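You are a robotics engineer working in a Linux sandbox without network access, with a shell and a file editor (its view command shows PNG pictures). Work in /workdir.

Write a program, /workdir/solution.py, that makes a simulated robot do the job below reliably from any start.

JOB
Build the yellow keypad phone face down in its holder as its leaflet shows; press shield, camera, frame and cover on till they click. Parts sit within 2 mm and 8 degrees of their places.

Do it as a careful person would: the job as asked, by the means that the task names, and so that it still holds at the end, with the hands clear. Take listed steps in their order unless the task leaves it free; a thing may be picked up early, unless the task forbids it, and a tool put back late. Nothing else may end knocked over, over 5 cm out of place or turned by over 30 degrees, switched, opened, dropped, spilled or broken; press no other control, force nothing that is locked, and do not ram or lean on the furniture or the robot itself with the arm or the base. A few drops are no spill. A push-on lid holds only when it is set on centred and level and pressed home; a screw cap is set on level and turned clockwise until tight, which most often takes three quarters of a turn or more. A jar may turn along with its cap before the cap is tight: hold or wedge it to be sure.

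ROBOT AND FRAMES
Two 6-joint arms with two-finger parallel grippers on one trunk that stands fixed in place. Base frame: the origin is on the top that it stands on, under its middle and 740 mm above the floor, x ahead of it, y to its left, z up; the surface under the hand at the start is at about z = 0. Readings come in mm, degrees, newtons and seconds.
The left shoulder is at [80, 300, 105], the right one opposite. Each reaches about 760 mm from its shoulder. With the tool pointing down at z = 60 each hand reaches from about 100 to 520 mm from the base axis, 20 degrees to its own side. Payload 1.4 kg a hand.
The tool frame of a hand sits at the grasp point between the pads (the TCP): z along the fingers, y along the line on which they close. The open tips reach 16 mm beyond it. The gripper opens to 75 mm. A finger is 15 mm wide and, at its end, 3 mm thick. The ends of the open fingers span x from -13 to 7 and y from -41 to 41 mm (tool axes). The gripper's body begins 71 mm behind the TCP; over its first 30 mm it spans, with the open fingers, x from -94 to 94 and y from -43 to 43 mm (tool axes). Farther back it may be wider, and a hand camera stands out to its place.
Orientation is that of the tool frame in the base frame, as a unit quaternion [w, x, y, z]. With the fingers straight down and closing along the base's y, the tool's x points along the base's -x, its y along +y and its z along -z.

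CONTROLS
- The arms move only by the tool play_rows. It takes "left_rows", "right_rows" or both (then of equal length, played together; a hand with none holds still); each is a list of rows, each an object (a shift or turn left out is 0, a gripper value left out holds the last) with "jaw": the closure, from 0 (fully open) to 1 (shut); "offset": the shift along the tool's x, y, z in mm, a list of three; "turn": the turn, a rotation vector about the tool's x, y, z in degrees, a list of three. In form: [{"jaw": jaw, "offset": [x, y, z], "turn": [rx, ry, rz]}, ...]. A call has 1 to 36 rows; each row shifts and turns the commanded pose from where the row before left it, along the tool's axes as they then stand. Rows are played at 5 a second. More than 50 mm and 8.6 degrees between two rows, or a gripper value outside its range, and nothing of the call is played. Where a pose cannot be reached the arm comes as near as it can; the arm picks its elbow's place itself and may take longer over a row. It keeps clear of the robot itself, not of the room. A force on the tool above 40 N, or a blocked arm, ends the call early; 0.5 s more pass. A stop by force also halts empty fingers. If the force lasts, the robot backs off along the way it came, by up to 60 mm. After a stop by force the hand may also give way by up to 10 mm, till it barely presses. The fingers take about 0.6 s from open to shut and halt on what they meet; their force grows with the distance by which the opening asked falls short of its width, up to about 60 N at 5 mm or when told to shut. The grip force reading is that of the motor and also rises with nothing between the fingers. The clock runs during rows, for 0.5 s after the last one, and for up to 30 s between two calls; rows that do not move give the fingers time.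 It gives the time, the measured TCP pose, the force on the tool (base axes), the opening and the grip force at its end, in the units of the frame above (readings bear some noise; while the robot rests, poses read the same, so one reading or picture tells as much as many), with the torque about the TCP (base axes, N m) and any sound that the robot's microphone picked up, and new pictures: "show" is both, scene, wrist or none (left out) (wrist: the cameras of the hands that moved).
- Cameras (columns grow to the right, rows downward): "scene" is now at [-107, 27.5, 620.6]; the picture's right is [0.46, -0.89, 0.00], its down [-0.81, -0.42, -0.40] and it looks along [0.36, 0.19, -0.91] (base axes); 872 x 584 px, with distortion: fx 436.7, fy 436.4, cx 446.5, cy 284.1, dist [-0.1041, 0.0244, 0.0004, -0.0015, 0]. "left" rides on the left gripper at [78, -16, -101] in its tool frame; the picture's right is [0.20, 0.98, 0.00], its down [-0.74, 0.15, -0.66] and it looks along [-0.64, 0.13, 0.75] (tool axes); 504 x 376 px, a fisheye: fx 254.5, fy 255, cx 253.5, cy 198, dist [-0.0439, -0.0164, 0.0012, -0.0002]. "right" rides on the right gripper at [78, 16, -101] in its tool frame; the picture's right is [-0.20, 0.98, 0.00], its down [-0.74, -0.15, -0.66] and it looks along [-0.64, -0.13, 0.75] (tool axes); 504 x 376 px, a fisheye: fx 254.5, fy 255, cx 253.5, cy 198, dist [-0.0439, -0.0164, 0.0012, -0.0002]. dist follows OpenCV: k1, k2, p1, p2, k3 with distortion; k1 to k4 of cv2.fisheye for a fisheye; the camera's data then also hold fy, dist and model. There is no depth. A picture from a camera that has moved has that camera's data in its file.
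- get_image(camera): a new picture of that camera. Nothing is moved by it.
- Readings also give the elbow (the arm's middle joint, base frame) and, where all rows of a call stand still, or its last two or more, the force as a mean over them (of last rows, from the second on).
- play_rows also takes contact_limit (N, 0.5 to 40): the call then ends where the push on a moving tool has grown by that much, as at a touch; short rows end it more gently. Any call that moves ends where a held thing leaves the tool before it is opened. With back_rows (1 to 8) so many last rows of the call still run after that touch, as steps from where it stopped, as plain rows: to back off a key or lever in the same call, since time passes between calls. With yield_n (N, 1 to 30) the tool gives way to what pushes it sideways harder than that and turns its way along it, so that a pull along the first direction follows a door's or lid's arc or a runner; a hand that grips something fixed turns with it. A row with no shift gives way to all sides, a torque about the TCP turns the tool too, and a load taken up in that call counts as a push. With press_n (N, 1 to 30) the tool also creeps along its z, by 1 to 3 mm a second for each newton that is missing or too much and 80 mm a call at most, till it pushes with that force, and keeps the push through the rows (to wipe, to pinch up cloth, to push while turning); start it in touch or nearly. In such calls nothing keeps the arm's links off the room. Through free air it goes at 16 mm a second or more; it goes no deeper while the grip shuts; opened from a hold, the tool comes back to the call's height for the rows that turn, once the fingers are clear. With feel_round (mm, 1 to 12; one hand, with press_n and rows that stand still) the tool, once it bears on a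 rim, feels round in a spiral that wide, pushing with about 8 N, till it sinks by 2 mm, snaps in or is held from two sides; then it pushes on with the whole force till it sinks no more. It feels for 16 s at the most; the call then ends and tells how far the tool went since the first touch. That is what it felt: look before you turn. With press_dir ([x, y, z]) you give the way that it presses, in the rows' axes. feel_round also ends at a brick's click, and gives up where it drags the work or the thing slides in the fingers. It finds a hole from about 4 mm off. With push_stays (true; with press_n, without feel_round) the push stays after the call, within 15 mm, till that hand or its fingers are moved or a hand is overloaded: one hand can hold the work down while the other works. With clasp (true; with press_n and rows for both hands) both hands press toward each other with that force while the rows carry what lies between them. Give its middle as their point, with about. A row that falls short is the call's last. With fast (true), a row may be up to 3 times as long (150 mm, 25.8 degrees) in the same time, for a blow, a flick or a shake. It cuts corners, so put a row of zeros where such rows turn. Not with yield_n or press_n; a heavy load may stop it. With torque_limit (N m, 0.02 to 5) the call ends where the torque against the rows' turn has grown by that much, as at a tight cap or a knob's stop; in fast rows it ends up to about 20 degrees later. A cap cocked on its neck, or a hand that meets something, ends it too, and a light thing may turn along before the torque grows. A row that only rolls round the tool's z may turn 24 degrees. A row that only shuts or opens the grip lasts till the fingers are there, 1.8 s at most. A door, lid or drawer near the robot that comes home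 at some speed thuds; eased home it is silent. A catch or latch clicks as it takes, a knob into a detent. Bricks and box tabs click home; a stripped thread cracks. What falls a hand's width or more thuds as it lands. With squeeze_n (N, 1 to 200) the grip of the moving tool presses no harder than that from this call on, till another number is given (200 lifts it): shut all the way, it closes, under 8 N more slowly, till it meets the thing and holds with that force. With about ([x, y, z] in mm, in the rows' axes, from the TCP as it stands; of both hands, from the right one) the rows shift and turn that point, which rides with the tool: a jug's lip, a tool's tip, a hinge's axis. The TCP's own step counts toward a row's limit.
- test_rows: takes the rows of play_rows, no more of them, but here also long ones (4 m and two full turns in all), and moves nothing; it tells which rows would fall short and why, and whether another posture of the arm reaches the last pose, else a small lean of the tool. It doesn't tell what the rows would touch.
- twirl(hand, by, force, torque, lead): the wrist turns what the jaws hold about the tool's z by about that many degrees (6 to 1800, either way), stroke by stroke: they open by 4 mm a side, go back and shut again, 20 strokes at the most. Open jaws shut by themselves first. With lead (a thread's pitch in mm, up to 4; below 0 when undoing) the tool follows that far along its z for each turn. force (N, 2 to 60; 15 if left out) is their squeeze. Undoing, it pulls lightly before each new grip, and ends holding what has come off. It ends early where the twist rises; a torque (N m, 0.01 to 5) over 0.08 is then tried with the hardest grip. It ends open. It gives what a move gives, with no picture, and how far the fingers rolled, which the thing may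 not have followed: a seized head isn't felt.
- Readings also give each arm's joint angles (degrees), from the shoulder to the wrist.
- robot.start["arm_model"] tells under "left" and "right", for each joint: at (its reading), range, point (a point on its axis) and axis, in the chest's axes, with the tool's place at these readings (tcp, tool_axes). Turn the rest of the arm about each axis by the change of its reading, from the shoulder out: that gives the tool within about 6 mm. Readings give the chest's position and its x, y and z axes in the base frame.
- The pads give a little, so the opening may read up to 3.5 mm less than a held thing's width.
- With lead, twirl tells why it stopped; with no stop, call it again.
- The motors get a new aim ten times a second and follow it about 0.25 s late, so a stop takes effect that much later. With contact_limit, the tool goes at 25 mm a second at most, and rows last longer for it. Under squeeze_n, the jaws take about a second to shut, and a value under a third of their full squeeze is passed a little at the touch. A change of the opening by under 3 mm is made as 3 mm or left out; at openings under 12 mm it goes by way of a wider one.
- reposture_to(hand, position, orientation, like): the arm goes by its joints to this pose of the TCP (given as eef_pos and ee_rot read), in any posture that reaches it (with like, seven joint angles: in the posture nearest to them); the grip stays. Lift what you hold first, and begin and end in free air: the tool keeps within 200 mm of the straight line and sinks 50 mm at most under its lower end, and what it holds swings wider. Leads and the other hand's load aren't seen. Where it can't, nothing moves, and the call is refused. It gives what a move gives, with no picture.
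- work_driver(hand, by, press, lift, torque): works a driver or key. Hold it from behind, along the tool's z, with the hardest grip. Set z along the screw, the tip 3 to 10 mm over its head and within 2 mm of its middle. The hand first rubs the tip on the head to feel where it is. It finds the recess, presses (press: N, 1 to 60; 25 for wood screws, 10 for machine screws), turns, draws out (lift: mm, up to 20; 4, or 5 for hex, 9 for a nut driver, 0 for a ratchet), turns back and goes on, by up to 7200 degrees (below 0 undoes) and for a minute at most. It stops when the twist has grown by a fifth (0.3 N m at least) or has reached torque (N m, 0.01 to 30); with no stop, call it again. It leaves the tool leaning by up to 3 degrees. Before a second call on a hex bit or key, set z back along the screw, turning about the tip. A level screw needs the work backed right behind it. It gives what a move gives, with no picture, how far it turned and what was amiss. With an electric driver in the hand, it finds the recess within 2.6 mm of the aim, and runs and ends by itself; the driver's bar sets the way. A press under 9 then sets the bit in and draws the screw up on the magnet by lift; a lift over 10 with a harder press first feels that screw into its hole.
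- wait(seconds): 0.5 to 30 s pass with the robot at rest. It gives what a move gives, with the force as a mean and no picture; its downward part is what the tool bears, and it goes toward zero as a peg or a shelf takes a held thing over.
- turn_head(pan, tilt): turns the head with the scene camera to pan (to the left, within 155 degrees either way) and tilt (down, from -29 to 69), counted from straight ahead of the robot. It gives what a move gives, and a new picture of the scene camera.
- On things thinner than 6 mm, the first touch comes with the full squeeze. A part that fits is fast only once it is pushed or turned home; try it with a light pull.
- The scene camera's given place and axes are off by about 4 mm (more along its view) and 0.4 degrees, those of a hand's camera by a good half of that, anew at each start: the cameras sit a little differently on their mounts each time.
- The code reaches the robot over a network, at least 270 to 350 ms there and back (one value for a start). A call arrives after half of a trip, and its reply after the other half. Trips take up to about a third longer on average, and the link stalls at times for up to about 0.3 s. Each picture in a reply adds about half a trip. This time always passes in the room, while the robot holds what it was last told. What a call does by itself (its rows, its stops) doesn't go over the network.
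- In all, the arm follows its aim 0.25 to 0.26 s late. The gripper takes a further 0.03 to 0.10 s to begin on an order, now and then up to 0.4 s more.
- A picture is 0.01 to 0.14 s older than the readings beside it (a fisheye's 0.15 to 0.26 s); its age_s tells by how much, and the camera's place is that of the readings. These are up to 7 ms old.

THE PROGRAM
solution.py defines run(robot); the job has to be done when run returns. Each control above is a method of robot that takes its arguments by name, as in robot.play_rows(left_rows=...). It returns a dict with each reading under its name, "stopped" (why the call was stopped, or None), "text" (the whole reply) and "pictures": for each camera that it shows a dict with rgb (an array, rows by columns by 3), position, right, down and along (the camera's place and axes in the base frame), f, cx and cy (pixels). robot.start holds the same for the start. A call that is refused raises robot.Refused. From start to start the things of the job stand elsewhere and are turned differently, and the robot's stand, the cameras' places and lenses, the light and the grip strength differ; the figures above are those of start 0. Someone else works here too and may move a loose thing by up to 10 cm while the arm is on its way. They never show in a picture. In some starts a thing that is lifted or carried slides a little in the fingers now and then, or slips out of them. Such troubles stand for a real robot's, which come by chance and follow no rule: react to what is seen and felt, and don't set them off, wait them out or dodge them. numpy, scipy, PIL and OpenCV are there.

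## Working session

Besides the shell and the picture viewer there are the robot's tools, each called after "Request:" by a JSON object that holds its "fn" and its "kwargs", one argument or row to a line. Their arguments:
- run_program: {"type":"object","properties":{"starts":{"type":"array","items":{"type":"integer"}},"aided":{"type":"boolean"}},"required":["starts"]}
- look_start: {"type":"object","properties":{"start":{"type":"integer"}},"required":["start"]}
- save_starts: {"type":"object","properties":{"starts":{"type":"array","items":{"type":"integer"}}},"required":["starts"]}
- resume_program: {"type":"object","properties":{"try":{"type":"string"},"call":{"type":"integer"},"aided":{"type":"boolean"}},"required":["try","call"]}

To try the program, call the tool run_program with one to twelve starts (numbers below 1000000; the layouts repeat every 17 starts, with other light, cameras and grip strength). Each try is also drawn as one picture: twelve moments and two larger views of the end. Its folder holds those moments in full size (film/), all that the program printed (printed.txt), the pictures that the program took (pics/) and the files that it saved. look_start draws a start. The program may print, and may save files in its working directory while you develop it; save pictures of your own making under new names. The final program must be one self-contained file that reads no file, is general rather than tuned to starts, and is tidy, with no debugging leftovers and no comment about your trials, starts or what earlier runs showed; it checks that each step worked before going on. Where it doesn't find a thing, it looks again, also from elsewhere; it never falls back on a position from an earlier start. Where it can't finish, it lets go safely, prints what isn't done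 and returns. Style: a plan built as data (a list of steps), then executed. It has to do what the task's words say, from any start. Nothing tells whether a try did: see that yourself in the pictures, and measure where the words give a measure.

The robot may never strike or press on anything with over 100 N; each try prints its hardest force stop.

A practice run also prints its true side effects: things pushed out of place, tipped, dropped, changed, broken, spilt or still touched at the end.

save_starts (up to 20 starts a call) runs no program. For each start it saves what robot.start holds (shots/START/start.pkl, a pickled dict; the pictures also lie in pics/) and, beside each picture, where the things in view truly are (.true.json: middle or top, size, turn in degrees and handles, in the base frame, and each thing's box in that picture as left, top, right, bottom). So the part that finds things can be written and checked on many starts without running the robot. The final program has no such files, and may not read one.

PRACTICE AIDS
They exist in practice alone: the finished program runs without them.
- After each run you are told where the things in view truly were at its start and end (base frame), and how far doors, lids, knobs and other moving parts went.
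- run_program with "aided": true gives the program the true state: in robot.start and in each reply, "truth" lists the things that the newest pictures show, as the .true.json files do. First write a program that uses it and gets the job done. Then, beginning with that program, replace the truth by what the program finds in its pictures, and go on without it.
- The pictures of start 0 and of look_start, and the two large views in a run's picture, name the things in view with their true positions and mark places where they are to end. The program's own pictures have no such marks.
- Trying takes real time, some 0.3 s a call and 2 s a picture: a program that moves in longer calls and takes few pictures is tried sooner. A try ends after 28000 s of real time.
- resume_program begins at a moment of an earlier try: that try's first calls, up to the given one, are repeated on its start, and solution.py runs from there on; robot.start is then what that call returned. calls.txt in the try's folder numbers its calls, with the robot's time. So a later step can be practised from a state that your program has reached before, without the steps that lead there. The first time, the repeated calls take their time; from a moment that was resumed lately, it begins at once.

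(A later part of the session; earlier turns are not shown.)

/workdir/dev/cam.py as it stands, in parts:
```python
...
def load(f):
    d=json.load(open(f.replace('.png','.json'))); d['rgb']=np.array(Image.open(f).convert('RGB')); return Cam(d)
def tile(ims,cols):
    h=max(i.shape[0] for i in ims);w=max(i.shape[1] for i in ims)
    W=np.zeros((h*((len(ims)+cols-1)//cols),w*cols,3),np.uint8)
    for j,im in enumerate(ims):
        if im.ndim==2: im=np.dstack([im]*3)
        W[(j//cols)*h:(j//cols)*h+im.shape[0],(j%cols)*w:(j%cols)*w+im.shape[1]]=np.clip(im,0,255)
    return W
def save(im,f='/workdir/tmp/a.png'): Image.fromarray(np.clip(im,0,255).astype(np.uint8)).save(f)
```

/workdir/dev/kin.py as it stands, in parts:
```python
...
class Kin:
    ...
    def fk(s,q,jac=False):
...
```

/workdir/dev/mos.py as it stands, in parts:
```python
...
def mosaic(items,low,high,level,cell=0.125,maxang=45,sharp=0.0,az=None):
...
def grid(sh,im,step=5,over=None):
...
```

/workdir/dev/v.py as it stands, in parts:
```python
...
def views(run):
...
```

```bash
cd /workdir/dev; cat > an2.py <<'EOF'
import pickle,sys,numpy as np
from kin import *
np.set_printoptions(linewidth=220,suppress=True,precision=2)
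st=sys.argv[1]
log,start=pickle.load(open(f'/workdir/runs/{st}/log.pkl','rb'))
K={s:Kin(start,s) for s in('left','right')}
for tag,qs,o in log[:int(sys.argv[2])]:
    line=f'{tag:9s}'
    for s in K:
        qr=np.array(o[s+'_joint angles'])[K[s].idx]
        pc,Rc=K[s].fk(qs[s][-1])
        line+=' | '+' '.join('%5.2f'%v for v in qr-qs[s][-1])+' : '+' '.join('%5.1f'%v for v in np.array(o[s+'_eef_pos'])-pc)
    print(line,'OOR' if 'out of reach' in o['text'] else '')
print(log[0][1]['left'][-1],log[0][1]['right'][-1],K['left'].rng)
EOF
python an2.py 007_start0 40; python an2.py 007_start1 40
```

```text
go        | -0.44  0.80 -0.48  0.48 -0.40 -0.74 :   0.3   1.5  -1.7 | -0.18  1.03 -0.95  0.82 -0.40 -0.38 :   0.4   0.3  -0.6 
re1_1     |  0.04 -0.88  0.22 -0.04 -0.02 -0.20 :  -0.6   0.3   3.2 | -0.40 -0.65 -0.14  0.10 -0.12 -0.44 :   0.0  -1.3   3.1 
re1_1     | -0.24 -0.74 -0.08 -0.03 -0.21 -0.25 :   1.1   0.9   3.4 | -0.18 -0.52 -0.04 -0.19 -0.11 -0.39 :   0.6  -0.8   2.2 
re1_1     | -0.19 -0.76 -0.40  0.09 -0.12 -0.40 :   2.4   0.1   5.1 |  0.06 -0.34 -0.76  0.53 -0.22 -0.14 :   0.5   1.0   4.9 
re1_1     | -0.30 -0.65 -0.56  0.37 -0.40 -0.60 :   2.0   0.4   5.5 |  0.05 -0.53 -0.23 -0.09 -0.10 -0.04 :   1.2   0.8   3.4 
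re1_3     | -0.28 -0.61 -0.17  0.31 -0.33 -0.58 :   0.3   1.2   3.3 | -0.22 -0.29 -0.54  0.76 -0.33 -0.22 :  -1.0   0.0   4.1 
re1_3     | -0.19 -0.97  0.14  0.19 -0.33 -0.60 :  -0.8   0.8   4.2 | -0.03 -0.54 -0.42  0.44 -0.13 -0.04 :  -0.3   0.6   4.3 
re1_3     | -0.44 -0.58 -0.50  0.55 -0.31 -0.47 :   1.1   1.5   5.1 | -0.19 -0.45 -0.37  0.40 -0.31 -0.31 :  -0.6  -0.1   3.5 
re1_3     | -0.34 -0.31 -0.42  0.42 -0.32 -0.44 :   1.2   0.9   3.4 | -0.19 -0.79 -0.09  0.37 -0.12 -0.48 :  -1.5  -0.7   4.2 
re1_7     | -0.21 -0.49 -0.44  0.46 -0.30 -0.44 :   0.7   0.6   4.1 | -0.15 -0.27 -0.30  0.40 -0.30 -0.28 :  -0.5  -0.1   2.6 
re1_7     | -0.35 -0.36 -0.55  0.57 -0.62 -0.44 :   0.9   0.2   4.5 | -0.29 -0.53 -0.41  0.41 -0.52 -0.48 :  -0.2  -0.2   4.3 
re1_7     | -0.37 -0.42 -0.24  0.25 -0.55 -0.40 :   0.7   0.6   3.4 | -0.12 -0.20 -0.61  0.49 -0.15 -0.34 :   0.3  -0.3   3.4 
re1_7     | -0.38 -0.39 -0.58  0.51 -0.41 -0.45 :   1.3   0.8   4.7 | -0.22 -0.37 -0.64  0.65 -0.41 -0.29 :  -0.2   0.2   4.3 
re-1_3    |  0.31  0.90  0.24 -0.33  0.50  0.22 :  -0.7   0.2  -5.5 |  0.07  0.52  0.28 -0.08  0.40  0.28 :  -0.7  -0.7  -3.5 
re-1_3    |  0.35  0.90  0.49 -0.43  0.66  0.22 :  -1.2   0.7  -6.3 |  0.21  0.53  0.12 -0.09  0.45  0.18 :   0.2   0.2  -3.2 
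re-1_3    |  0.15  0.71  0.53 -0.32  0.61  0.40 :  -1.5   1.3  -5.3 |  0.11  0.63  0.37 -0.07  0.31  0.46 :  -0.7  -0.1  -4.0 
re1_3     | -0.14 -0.40 -0.48  0.28 -0.40 -0.24 :   1.4  -0.4   3.7 | -0.38 -0.57 -0.55  0.42 -0.30 -0.38 :   0.2  -1.3   4.7 
creep     | -0.12 -0.48 -0.46  0.16 -0.38 -0.32 :   1.5  -0.6   3.7 | -0.46 -0.45 -0.53  0.50 -0.38 -0.46 :   0.3  -1.2   4.5 
creep     | -0.20 -0.56 -0.24  0.04 -0.46 -0.40 :   1.3  -0.3   3.4 | -0.34 -0.53 -0.61  0.58 -0.46 -0.44 :   0.1  -0.7   5.2 
creep     | -0.28 -0.64 -0.32  0.12 -0.54 -0.48 :   1.4  -0.2   4.1 | -0.22 -0.51 -0.49  0.46 -0.04 -0.52 :  -0.2  -1.1   4.1 
creep     | -0.16 -0.62 -0.40  0.20 -0.32 -0.56 :   1.1   0.1   4.7 | -0.20 -0.59 -0.47  0.54 -0.12 -0.40 :  -0.2  -1.1   4.7 
creep     | -0.24 -0.20 -0.38  0.28 -0.40 -0.34 :   0.9  -0.0   2.8 | -0.28 -0.67 -0.55  0.62 -0.20 -0.48 :  -0.2  -1.3   5.3 
creep     | -0.22 -0.38 -0.46  0.26 -0.48 -0.32 :   1.2  -0.0   3.4 | -0.36 -0.75 -0.43  0.40 -0.28 -0.56 :  -0.3  -1.2   4.9 
creep     | -0.30 -0.36 -0.54  0.34 -0.56 -0.40 :   1.3   0.1   4.0 | -0.34 -0.83 -0.21  0.28 -0.36 -0.54 :  -0.4  -0.6   4.6 
creep     | -0.08 -0.44 -0.52  0.42 -0.34 -0.48 :   1.0  -0.4   4.7 | -0.32 -0.51 -0.29  0.36 -0.54 -0.62 :  -0.6  -0.3   3.9 
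creep     | -0.16 -0.52 -0.50  0.40 -0.42 -0.46 :   0.6  -0.0   4.6 | -0.50 -0.59 -0.37  0.44 -0.52 -0.70 :  -0.5  -1.0   4.4 
creep     | -0.24 -0.60 -0.38  0.38 -0.50 -0.54 :   0.6   0.1   4.6 | -0.28 -0.37 -0.45  0.52 -0.20 -0.28 :  -0.2  -1.0   3.8 
re1_3     | -0.14 -0.30 -0.58  0.38 -0.30 -0.54 :   1.5  -0.2   3.9 |  0.02 -0.47 -0.55  0.52 -0.00 -0.18 :  -0.4   0.3   4.1 
pulse0.3  | -0.04 -0.20 -0.18 -0.02 -0.20  0.06 :   0.8  -0.7   1.4 |  0.02 -0.47 -0.05  0.12 -0.00 -0.18 :  -0.3   0.1   2.3 
pulse0.3  |  0.16 -0.10 -0.18 -0.02 -0.10  0.06 :   0.3  -1.2   1.1 |  0.02 -0.37 -0.05  0.02 -0.00 -0.08 :   0.1   0.2   1.8 
re1_3     | -0.24 -0.30 -0.48  0.38 -0.40 -0.64 :   1.4   0.5   3.6 |  0.02 -0.37 -0.85  0.82 -0.10 -0.08 :  -0.2   0.3   5.2 
pulse0.6  | -0.04 -0.10  0.02 -0.02 -0.10 -0.04 :   0.5   0.1   0.4 |  0.12 -0.17 -0.15  0.22  0.30  0.12 :  -0.4   0.3   1.4 
pulse0.6  | -0.04  0.00  0.02 -0.22  0.00 -0.04 :   0.9   0.3  -0.1 |  0.12  0.03 -0.15  0.12  0.10  0.12 :   0.0   0.2   0.6 
re1_3     | -0.14 -0.20 -0.58  0.48 -0.30 -0.14 :   0.8  -0.6   3.4 | -0.18 -0.67 -0.35  0.62 -0.20 -0.18 :  -1.6  -0.4   4.6 
pulse0.9  |  0.26  0.20  0.22 -0.22  0.10  0.06 :  -1.1  -0.5  -1.8 |  0.22 -0.07  0.15  0.22  0.20  0.22 :  -2.0   0.6  -0.3 
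pulse0.9  |  0.26  0.20  0.32 -0.22  0.10  0.26 :  -1.4  -0.9  -2.2 |  0.22 -0.07  0.25  0.02  0.20  0.12 :  -1.2   0.4  -0.9 
re1_3     | -0.24 -0.40 -0.28  0.18 -0.50 -0.54 :   1.0   0.1   3.3 | -0.18 -0.87 -0.15  0.42 -0.20 -0.18 :  -1.2  -0.7   4.7 
pulse1.2  |  0.26  0.30  0.42 -0.02  0.20  0.26 :  -2.6  -0.2  -2.9 |  0.42  0.23  0.35  0.32  0.40  0.42 :  -2.7   0.9  -2.0 
pulse1.2  |  0.46  0.40  0.32 -0.02  0.40  0.36 :  -1.8  -0.8  -3.0 |  0.32  0.23  0.35  0.12  0.40  0.42 :  -1.8   0.8  -2.2 
go        | -0.12 -0.48  0.09 -0.22  0.40 -0.32 :   1.5   1.9   2.8 | -0.12 -0.58  0.53 -0.04  0.30 -0.22 :  -1.4  -1.8   2.0 
[ 17.64  13.7  101.78  64.52  90.    17.64] [ 7.28  9.67 92.95 77.38 90.    7.28] [[-148.  173.]
 [ -88.  118.]
 [   2.  175.]
 [ -88.   88.]
 [   2.  178.]
 [-118.  118.]]
go        | -0.38  0.71 -0.59  0.69 -0.30 -0.38 :  -0.2   1.1  -0.9 | -0.24  1.05 -0.87  0.72 -0.40 -0.24 :   1.2  -0.3  -0.7 
re1_1     | -0.40 -1.07 -0.29  0.47 -0.42 -0.53 :   0.8   1.1   6.2 | -0.16 -0.63 -0.86  0.70 -0.32 -0.19 :   0.2  -0.3   6.5 
re1_1     | -0.18 -0.63 -0.68  0.68 -0.30 -0.48 :   0.9  -0.1   5.9 | -0.34 -0.99 -0.46  0.21 -0.41 -0.24 :   0.7  -0.7   6.1 
re1_1     | -0.63 -0.66 -0.50  0.40 -0.52 -0.63 :   1.5   1.8   5.4 | -0.39 -0.62 -0.98  0.63 -0.42 -0.69 :   1.1  -1.1   7.1 
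re1_1     | -0.34 -0.95 -0.37  0.48 -0.50 -0.53 :   0.7   0.7   6.2 | -0.40 -1.00 -0.75  0.51 -0.40 -0.49 :   0.6  -1.6   7.5 
re1_3     | -0.32 -0.81 -0.18  0.03 -0.53 -0.81 :   0.6   0.3   4.4 | -0.28 -0.86 -0.06  0.26 -0.53 -0.47 :  -1.5  -0.2   4.6 
re1_3     | -0.23 -0.46 -0.37  0.21 -0.43 -0.63 :   1.1   0.1   3.6 | -0.09 -0.92 -0.14  0.24 -0.43 -0.49 :  -1.3   0.1   4.6 
re1_3     | -0.48 -0.47 -0.31  0.26 -0.61 -0.61 :   0.5   1.0   3.7 | -0.44 -0.93 -0.09  0.19 -0.51 -0.46 :  -0.9  -0.8   4.9 
re1_3     | -0.08 -0.51 -0.43  0.43 -0.22 -0.47 :   0.7  -0.2   4.6 | -0.44 -0.67 -0.41  0.46 -0.72 -0.73 :  -0.6  -0.9   4.6 
re1_7     | -0.45 -0.59 -0.14  0.17 -0.50 -0.58 :   0.4   1.0   3.4 | -0.21 -0.75 -0.22  0.20 -0.50 -0.44 :  -0.3   0.1   4.3 
re1_7     | -0.59 -0.55 -0.45  0.38 -0.72 -0.58 :   1.2   0.7   4.4 | -0.35 -0.81 -0.23  0.21 -0.52 -0.24 :  -0.2  -0.5   4.7 
re1_7     | -0.61 -0.62 -0.35  0.36 -0.75 -0.64 :   1.0   1.1   4.6 | -0.17 -0.77 -0.33  0.19 -0.55 -0.50 :  -0.2   0.5   4.9 
re1_7     | -0.32 -0.59 -0.48  0.62 -0.61 -0.38 :   0.4  -0.1   5.3 | -0.38 -0.35 -0.66  0.65 -0.71 -0.64 :  -0.1  -0.7   4.6 
re-1_3    |  0.47  0.80  0.34 -0.41  0.40  0.68 :  -1.0  -1.6  -5.5 |  0.31  0.84  0.36 -0.08  0.50  0.32 :  -0.8   0.0  -5.0 
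re-1_3    |  0.41  0.61  0.58 -0.52  0.66  0.48 :  -1.2  -0.5  -5.6 |  0.35  0.15  0.60 -0.09  0.36  0.23 :  -2.3   0.2  -2.9 
re-1_3    |  0.41  0.71  0.42 -0.11  0.52  0.67 :  -2.4  -0.2  -4.9 |  0.65  0.66  0.44 -0.18  0.71  0.91 :  -1.2   1.8  -4.9 
re1_3     | -0.28 -0.59 -0.19  0.29 -0.50 -0.58 :   0.1  -0.0   3.9 | -0.24 -0.55 -0.87  0.62 -0.40 -0.24 :   0.8  -0.5   6.0 
creep     | -0.36 -0.57 -0.27  0.17 -0.68 -0.66 :   0.7  -0.0   3.9 | -0.22 -0.63 -0.55  0.50 -0.48 -0.22 :  -0.4  -0.0   5.1 
creep     | -0.44 -0.65 -0.15  0.05 -0.76 -0.74 :   0.9   0.4   3.9 | -0.30 -0.71 -0.53  0.48 -0.56 -0.30 :  -0.0  -0.0   5.7 
creep     | -0.42 -0.43 -0.23  0.13 -0.54 -0.32 :   1.0   0.2   3.0 | -0.38 -0.59 -0.51  0.46 -0.64 -0.38 :  -0.3  -0.5   4.9 
creep     | -0.30 -0.51 -0.31  0.21 -0.62 -0.20 :   0.8  -0.7   3.7 | -0.46 -0.67 -0.59  0.44 -0.72 -0.46 :  -0.0  -0.7   5.5 
creep     | -0.38 -0.59 -0.09  0.09 -0.70 -0.28 :   0.7  -0.3   3.5 | -0.44 -0.55 -0.67  0.42 -0.80 -0.44 :   0.2  -0.2   5.1 
creep     | -0.26 -0.37 -0.27  0.17 -0.58 -0.36 :   0.5  -0.4   2.7 | -0.52 -0.63 -0.65  0.60 -0.88 -0.52 :   0.0  -0.3   5.6 
creep     | -0.34 -0.45 -0.35  0.25 -0.76 -0.44 :   0.7  -0.4   3.4 | -0.30 -0.71 -0.33  0.38 -0.46 -0.50 :  -0.1  -0.8   4.8 
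creep     | -0.42 -0.53 -0.33  0.23 -0.74 -0.52 :   1.1  -0.4   4.1 | -0.38 -0.79 -0.21  0.16 -0.54 -0.58 :  -0.1  -0.6   4.4 
creep     | -0.50 -0.51 -0.41  0.21 -0.82 -0.60 :   1.8  -0.4   4.0 | -0.46 -0.87 -0.29  0.24 -0.62 -0.66 :  -0.3  -0.8   5.1 
creep     | -0.48 -0.49 -0.39  0.29 -0.80 -0.58 :   1.3  -0.1   4.0 | -0.54 -0.65 -0.37  0.42 -0.70 -0.74 :  -0.4  -1.2   4.9 
re1_3     | -0.58 -1.09  0.21 -0.01 -0.80 -0.78 :  -0.5   1.3   4.2 | -0.44 -0.75 -0.37  0.52 -0.40 -0.84 :  -0.9  -2.2   5.1 
pulse0.3  | -0.08 -0.49  0.21  0.09 -0.40 -0.28 :  -1.4  -0.8   1.9 | -0.34 -0.75 -0.07  0.12 -0.40 -0.64 :  -0.8  -1.1   3.5 
pulse0.3  | -0.08 -0.49  0.21 -0.21 -0.40 -0.28 :  -0.4  -0.7   1.4 | -0.14 -0.65  0.03  0.02 -0.40 -0.44 :  -0.6  -0.5   3.0 
re1_3     | -0.48 -0.59 -0.39  0.29 -0.70 -0.78 :   1.0   0.8   4.5 | -0.44 -0.65 -0.57  0.72 -0.70 -0.74 :  -1.0  -0.9   5.7 
pulse0.6  |  0.02 -0.09 -0.09  0.09 -0.10 -0.28 :  -0.1  -0.7   0.7 | -0.14 -0.25  0.03  0.22 -0.30 -0.04 :  -1.1  -0.3   1.3 
pulse0.6  | -0.18  0.01  0.21 -0.41 -0.10 -0.18 :   0.7   0.1  -0.8 | -0.14 -0.25  0.13 -0.08 -0.30  0.06 :  -0.4  -0.4   0.6 
re1_3     | -0.48 -0.39 -0.39  0.39 -0.50 -0.78 :   1.0   1.1   3.9 | -0.44 -0.35 -0.87  0.62 -0.40 -0.54 :   0.8  -1.4   5.5 
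pulse0.9  | -0.08  0.31  0.31 -0.41  0.00  0.02 :   0.3  -0.0  -2.5 | -0.04 -0.15  0.13  0.02 -0.10  0.06 :  -0.7  -0.1   0.0 
pulse0.9  |  0.02  0.21  0.31 -0.61  0.20  0.32 :   0.4  -0.1  -2.9 | -0.04 -0.15  0.13 -0.08  0.00  0.16 :  -0.3  -0.4  -0.3 
re1_3     | -0.28 -0.49 -0.59  0.49 -0.50 -0.58 :   1.2  -0.0   4.9 | -0.44 -0.75 -0.47  0.62 -0.50 -0.64 :  -0.9  -1.3   5.7 
pulse1.2  |  0.42  0.21  0.51 -0.21  0.20  0.42 :  -2.3  -1.3  -2.9 |  0.36  0.25  0.13  0.12  0.10  0.16 :  -1.1   0.8  -1.6 
pulse1.2  |  0.52  0.21  0.51 -0.31  0.40  0.42 :  -2.2  -1.4  -3.3 |  0.36  0.25  0.53 -0.18  0.40  0.26 :  -1.5   0.2  -3.2 
go        | -0.25 -1.06  1.26 -0.80  0.30 -0.45 :   0.4   3.4   2.1 | -0.29 -0.94  0.76 -0.52  0.30 -0.29 :  -0.3  -3.3   2.7 
[ 17.68  13.69 101.79  64.51  90.    17.68] [ 7.24  9.65 92.97 77.38 90.    7.24] [[-148.  173.]
 [ -88.  118.]
 [   2.  175.]
 [ -88.   88.]
 [   2.  178.]
 [-118.  118.]]
```

```bash
cd /workdir/dev; cat > f0.py <<'EOF'
from v import *
V=views('006')
print([(p.i,p.tag,p.side) for p in V if p.tag in('rfing','lfing','see','seefing')])
ims=[]
for p in V:
    if p.tag=='rfing' and len(ims)<6:
        ims.append(cv2.resize(np.clip(p.rgb[120:376,60:444]*1.5,0,255),None,fx=1.6,fy=1.6,interpolation=cv2.INTER_CUBIC))
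save(tile(ims,3))
ims=[np.clip(p.rgb*1.3,0,255) for p in V if p.tag=='seefing']
save(tile(ims,3),'/workdir/tmp/b.png')
EOF
python f0.py
```

```text
[(37, 'rfing', 'right'), (38, 'rfing', 'right'), (39, 'rfing', 'right'), (40, 'rfing', 'right'), (41, 'rfing', 'right'), (42, 'rfing', 'right'), (43, 'rfing', 'right'), (68, 'lfing', 'left'), (69, 'lfing', 'left'), (70, 'lfing', 'left'), (71, 'lfing', 'left'), (72, 'lfing', 'left'), (73, 'lfing', 'left'), (74, 'lfing', 'left'), (75, 'seefing', 'left'), (76, 'seefing', 'left'), (77, 'seefing', 'left'), (78, 'seefing', 'left'), (79, 'seefing', 'left'), (80, 'seefing', 'left')]
```

View /workdir/tmp/a.png

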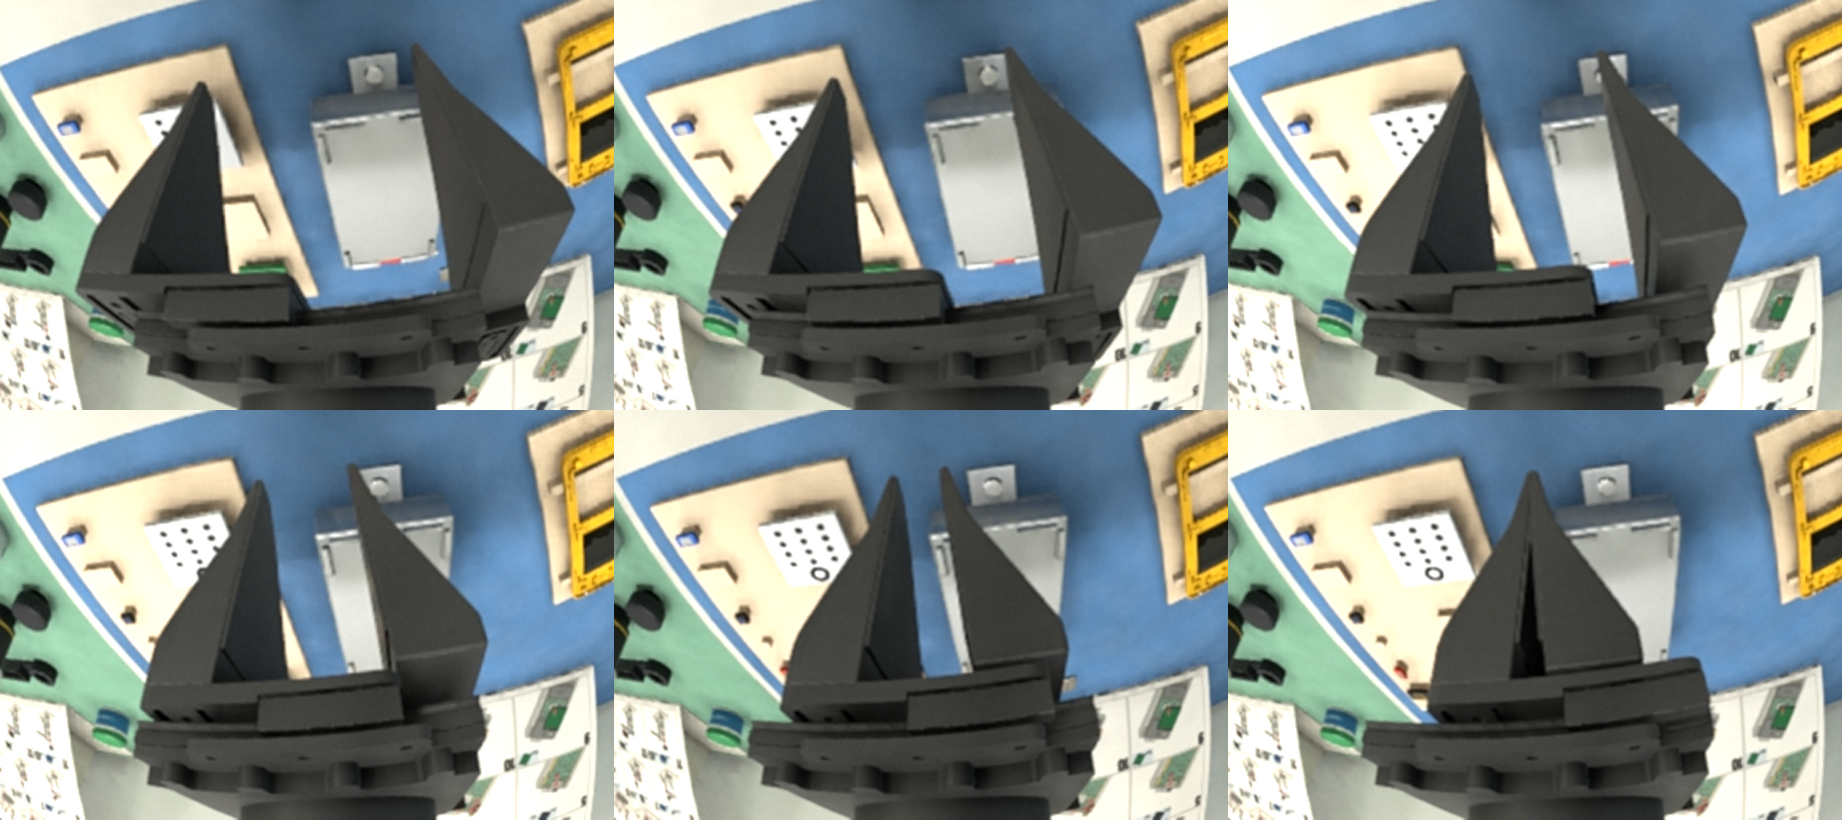

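View /workdir/tmp/b.png

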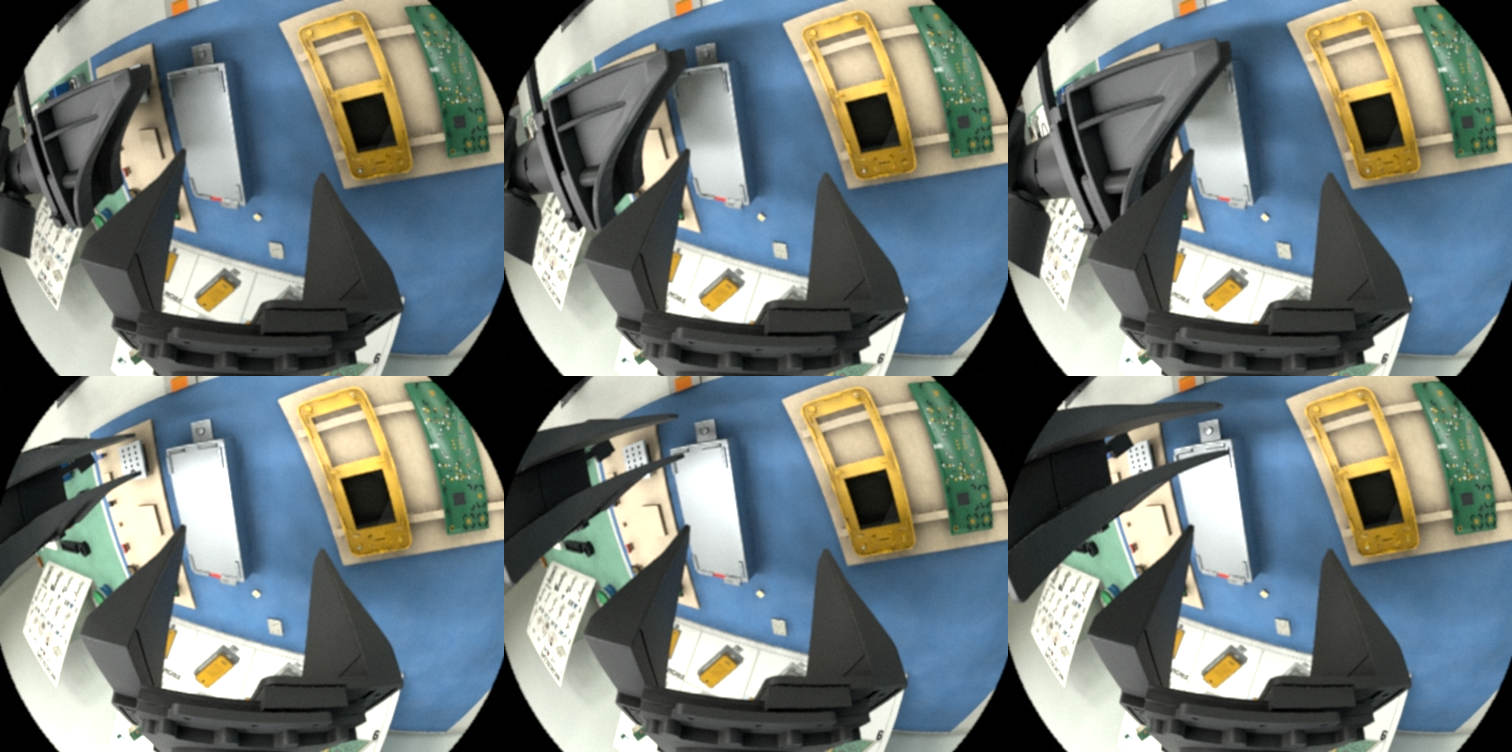

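```bash
cd /workdir/dev; cat > t.py <<'EOF'
from mos import *
items=pickle.load(open('items1.pkl','rb'))
print({k:len(v) for k,v in items.items()})
save(tile([grid(*mosaic(items[k],(-32,-70),(32,70),z,0.11,32,1.0)) for k,z in(('shell',2),('board',1.4),('frame',7))],3))
EOF
python t.py; python m2.py; cp ../tmp/a.png ../tmp/b.png; python t.py
```

```text
{'shell': 12, 'board': 31, 'frame': 26, 'cover': 16, 'rack': 54}
{'shell': 12, 'board': 31, 'frame': 26, 'cover': 16, 'rack': 54}
```

View /workdir/tmp/a.png

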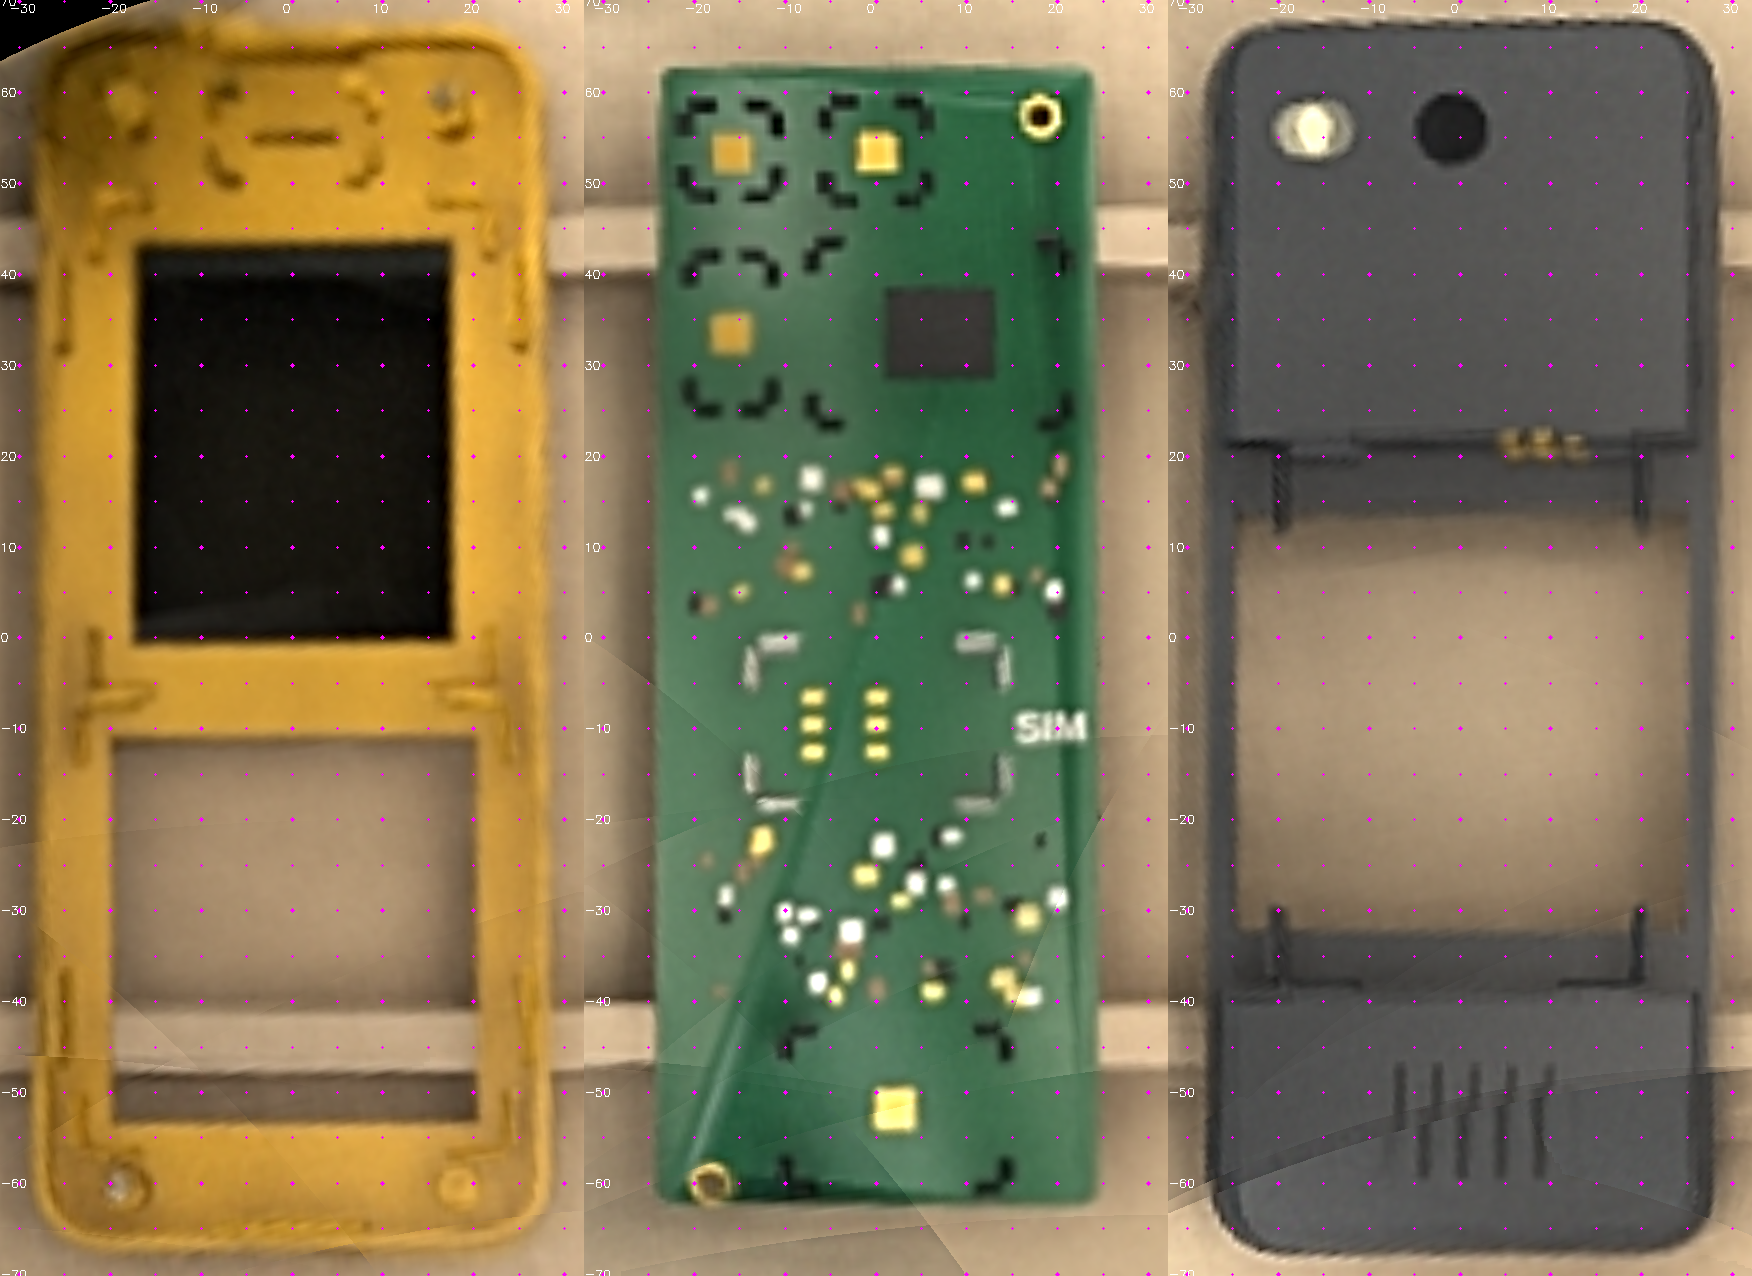

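View /workdir/tmp/b.png

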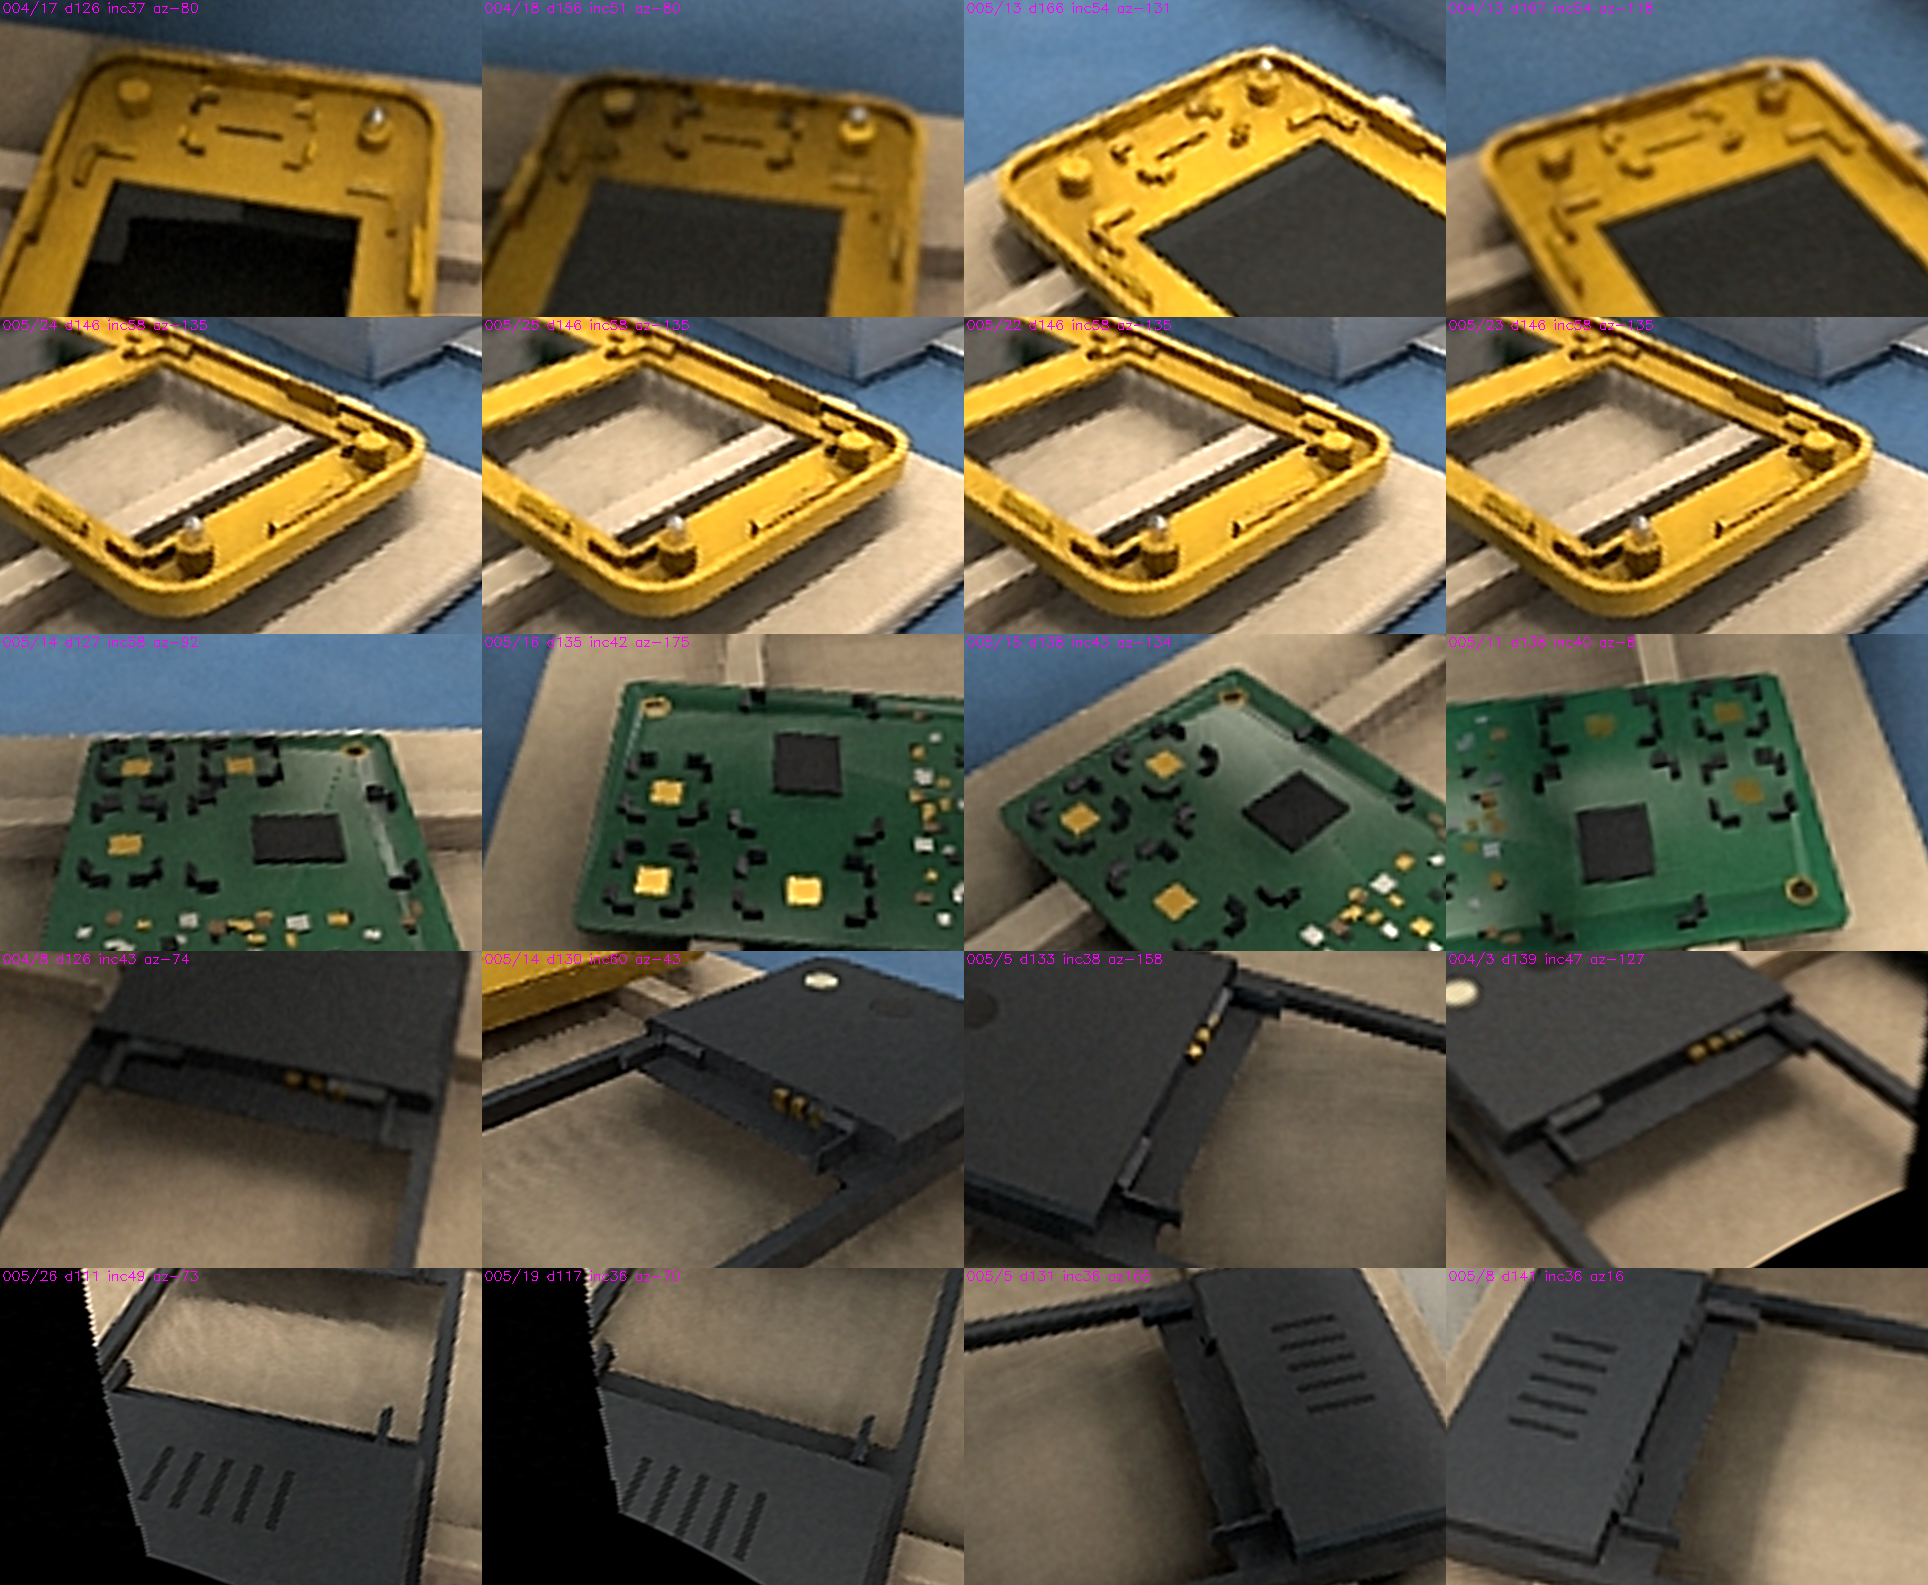

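```bash
cd /workdir/dev; cat > an3.py <<'EOF'
import pickle,sys,numpy as np
from kin import *
np.set_printoptions(linewidth=220,suppress=True,precision=3)
for st in('007_start0','007_start1','007_start3'):
  log,start=pickle.load(open(f'/workdir/runs/{st}/log.pkl','rb'))
  for s in('left','right'):
    K=Kin(start,s); L=[];T=[]
    for tag,qs,o in log[:40]:
        qr=np.array(o[s+'_joint angles'])[K.idx]
        p,R,J=K.fk(qr,True); J=J.copy(); J[:3]*=180/np.pi/1000
        tau=J.T@np.r_[o[s+'_contact_force'],o[s+'_wrist_torque']]
        L.append(np.radians(qr-qs[s][-1]));T.append(tau)
    L=np.array(L);T=np.array(T)
    out=[]
    for j in range(6):
        c=np.polyfit(L[:,j],T[:,j],1); r=T[:,j]-np.polyval(c,L[:,j]); out.append('%6.1f %5.2f (%4.2f)'%(c[0],c[1],r.std()))
    print(st,s,' | '.join(out))
print(start['arm_model']['left']); print(log[3][2]['text'])
EOF
python an3.py
```

```text
007_start0 left   21.0 -0.02 (0.17) |   13.7 -0.03 (0.24) |   23.6  0.09 (0.49) |    6.3  0.09 (0.36) |   -3.1  0.01 (0.11) |    6.0 -0.01 (0.05)
007_start0 right   12.5 -0.04 (0.16) |    8.6 -0.02 (0.25) |   28.0  0.08 (0.53) |  -12.7  0.12 (0.35) |   -6.8  0.02 (0.09) |    5.5 -0.01 (0.04)
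007_start1 left   13.0 -0.03 (0.16) |   10.6  0.00 (0.27) |   34.8 -0.02 (0.42) |  -10.4  0.03 (0.35) |   -3.0  0.01 (0.09) |    4.9  0.01 (0.04)
007_start1 right   17.4  0.02 (0.15) |   13.5 -0.00 (0.23) |   33.6  0.10 (0.38) |  -14.8  0.15 (0.23) |   -4.8 -0.01 (0.10) |    4.8 -0.01 (0.04)
007_start3 left   19.6  0.01 (0.17) |   15.4  0.05 (0.29) |   59.6  0.00 (0.41) |  -37.3  0.06 (0.33) |   -5.6 -0.01 (0.09) |    5.6  0.01 (0.04)
007_start3 right    2.0 -0.06 (0.15) |   11.6  0.02 (0.21) |   31.0  0.02 (0.37) |   -4.5  0.09 (0.31) |    1.8  0.04 (0.09) |    4.1 -0.01 (0.03)
{'at': [0.47, 25.32, 0.0, 76.52, 79.32, 89.48, 0.68], 'range': [[-148.0, 173.0], [-88.0, 118.0], [0.0, 0.0], [2.0, 175.0], [-88.0, 88.0], [2.0, 178.0], [-118.0, 118.0]], 'point': [[60.0, 300.0, -40.9], [80.0, 299.8, 0.0], [80.0, 299.8, 0.0], [192.9, 298.9, 238.7], [445.0, 296.8, 247.1], [483.0, 296.5, 172.3], [442.8, 296.5, 137.8]], 'axis': [[0.0, 0.0, -1.0], [0.0083, 1.0, 0.0], [0.0, 0.0, 0.0], [0.0083, 1.0, 0.0], [0.0083, 1.0, 0.0], [0.9998, -0.0083, -0.0203], [0.0203, 0.0089, 0.9998]], 'slides': [False, False, False, False, False, False, False], 'tcp': [396.1, 295.2, 7.7], 'tool_axes': [[-0.9998, -0.0036, 0.0204], [-0.0038, 1.0, -0.0088], [-0.0203, -0.0089, -0.9998]]}
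time: 7.7
left_eef_pos: [334.9, 202.5, 75.9]
left_ee_rot: [0.01, -0.003, 1.0, -0.006]
left_contact_force: [-0.6, 0.5, -0.7]
left_wrist_torque: [-0.05, 0.01, -0.04]
left_width: 74.9
left_grasp_force: 0.0
left_joint angles: [16.8, 13.1, 0.0, 101.0, 64.7, 89.6, 17.1]
left_elbow: [135.9, 276.9, 362.0]
right_eef_pos: [332.2, -262.3, 135.1]
right_ee_rot: [0.013, 0.002, 1.0, 0.003]
right_contact_force: [0.4, -0.6, 1.6]
right_wrist_torque: [-0.01, 0.06, 0.01]
right_width: 74.9
right_grasp_force: 0.1
right_joint angles: [6.7, 8.7, 0.0, 92.7, 77.1, 89.8, 6.9]
right_elbow: [119.0, -293.1, 366.0]
left joints allow a turn about the tool's z of: [140.0, -100.0]
right joints allow a turn about the tool's z of: [110.0, -130.0]
chest position: [0.0, 0.2, 104.9]
chest axes: [[1.0, 0.0, 0.0], [0.0, 1.0, 0.0], [0.0, 0.0, 1.0]]
head pan, tilt: [-0.9, 59.6]
```

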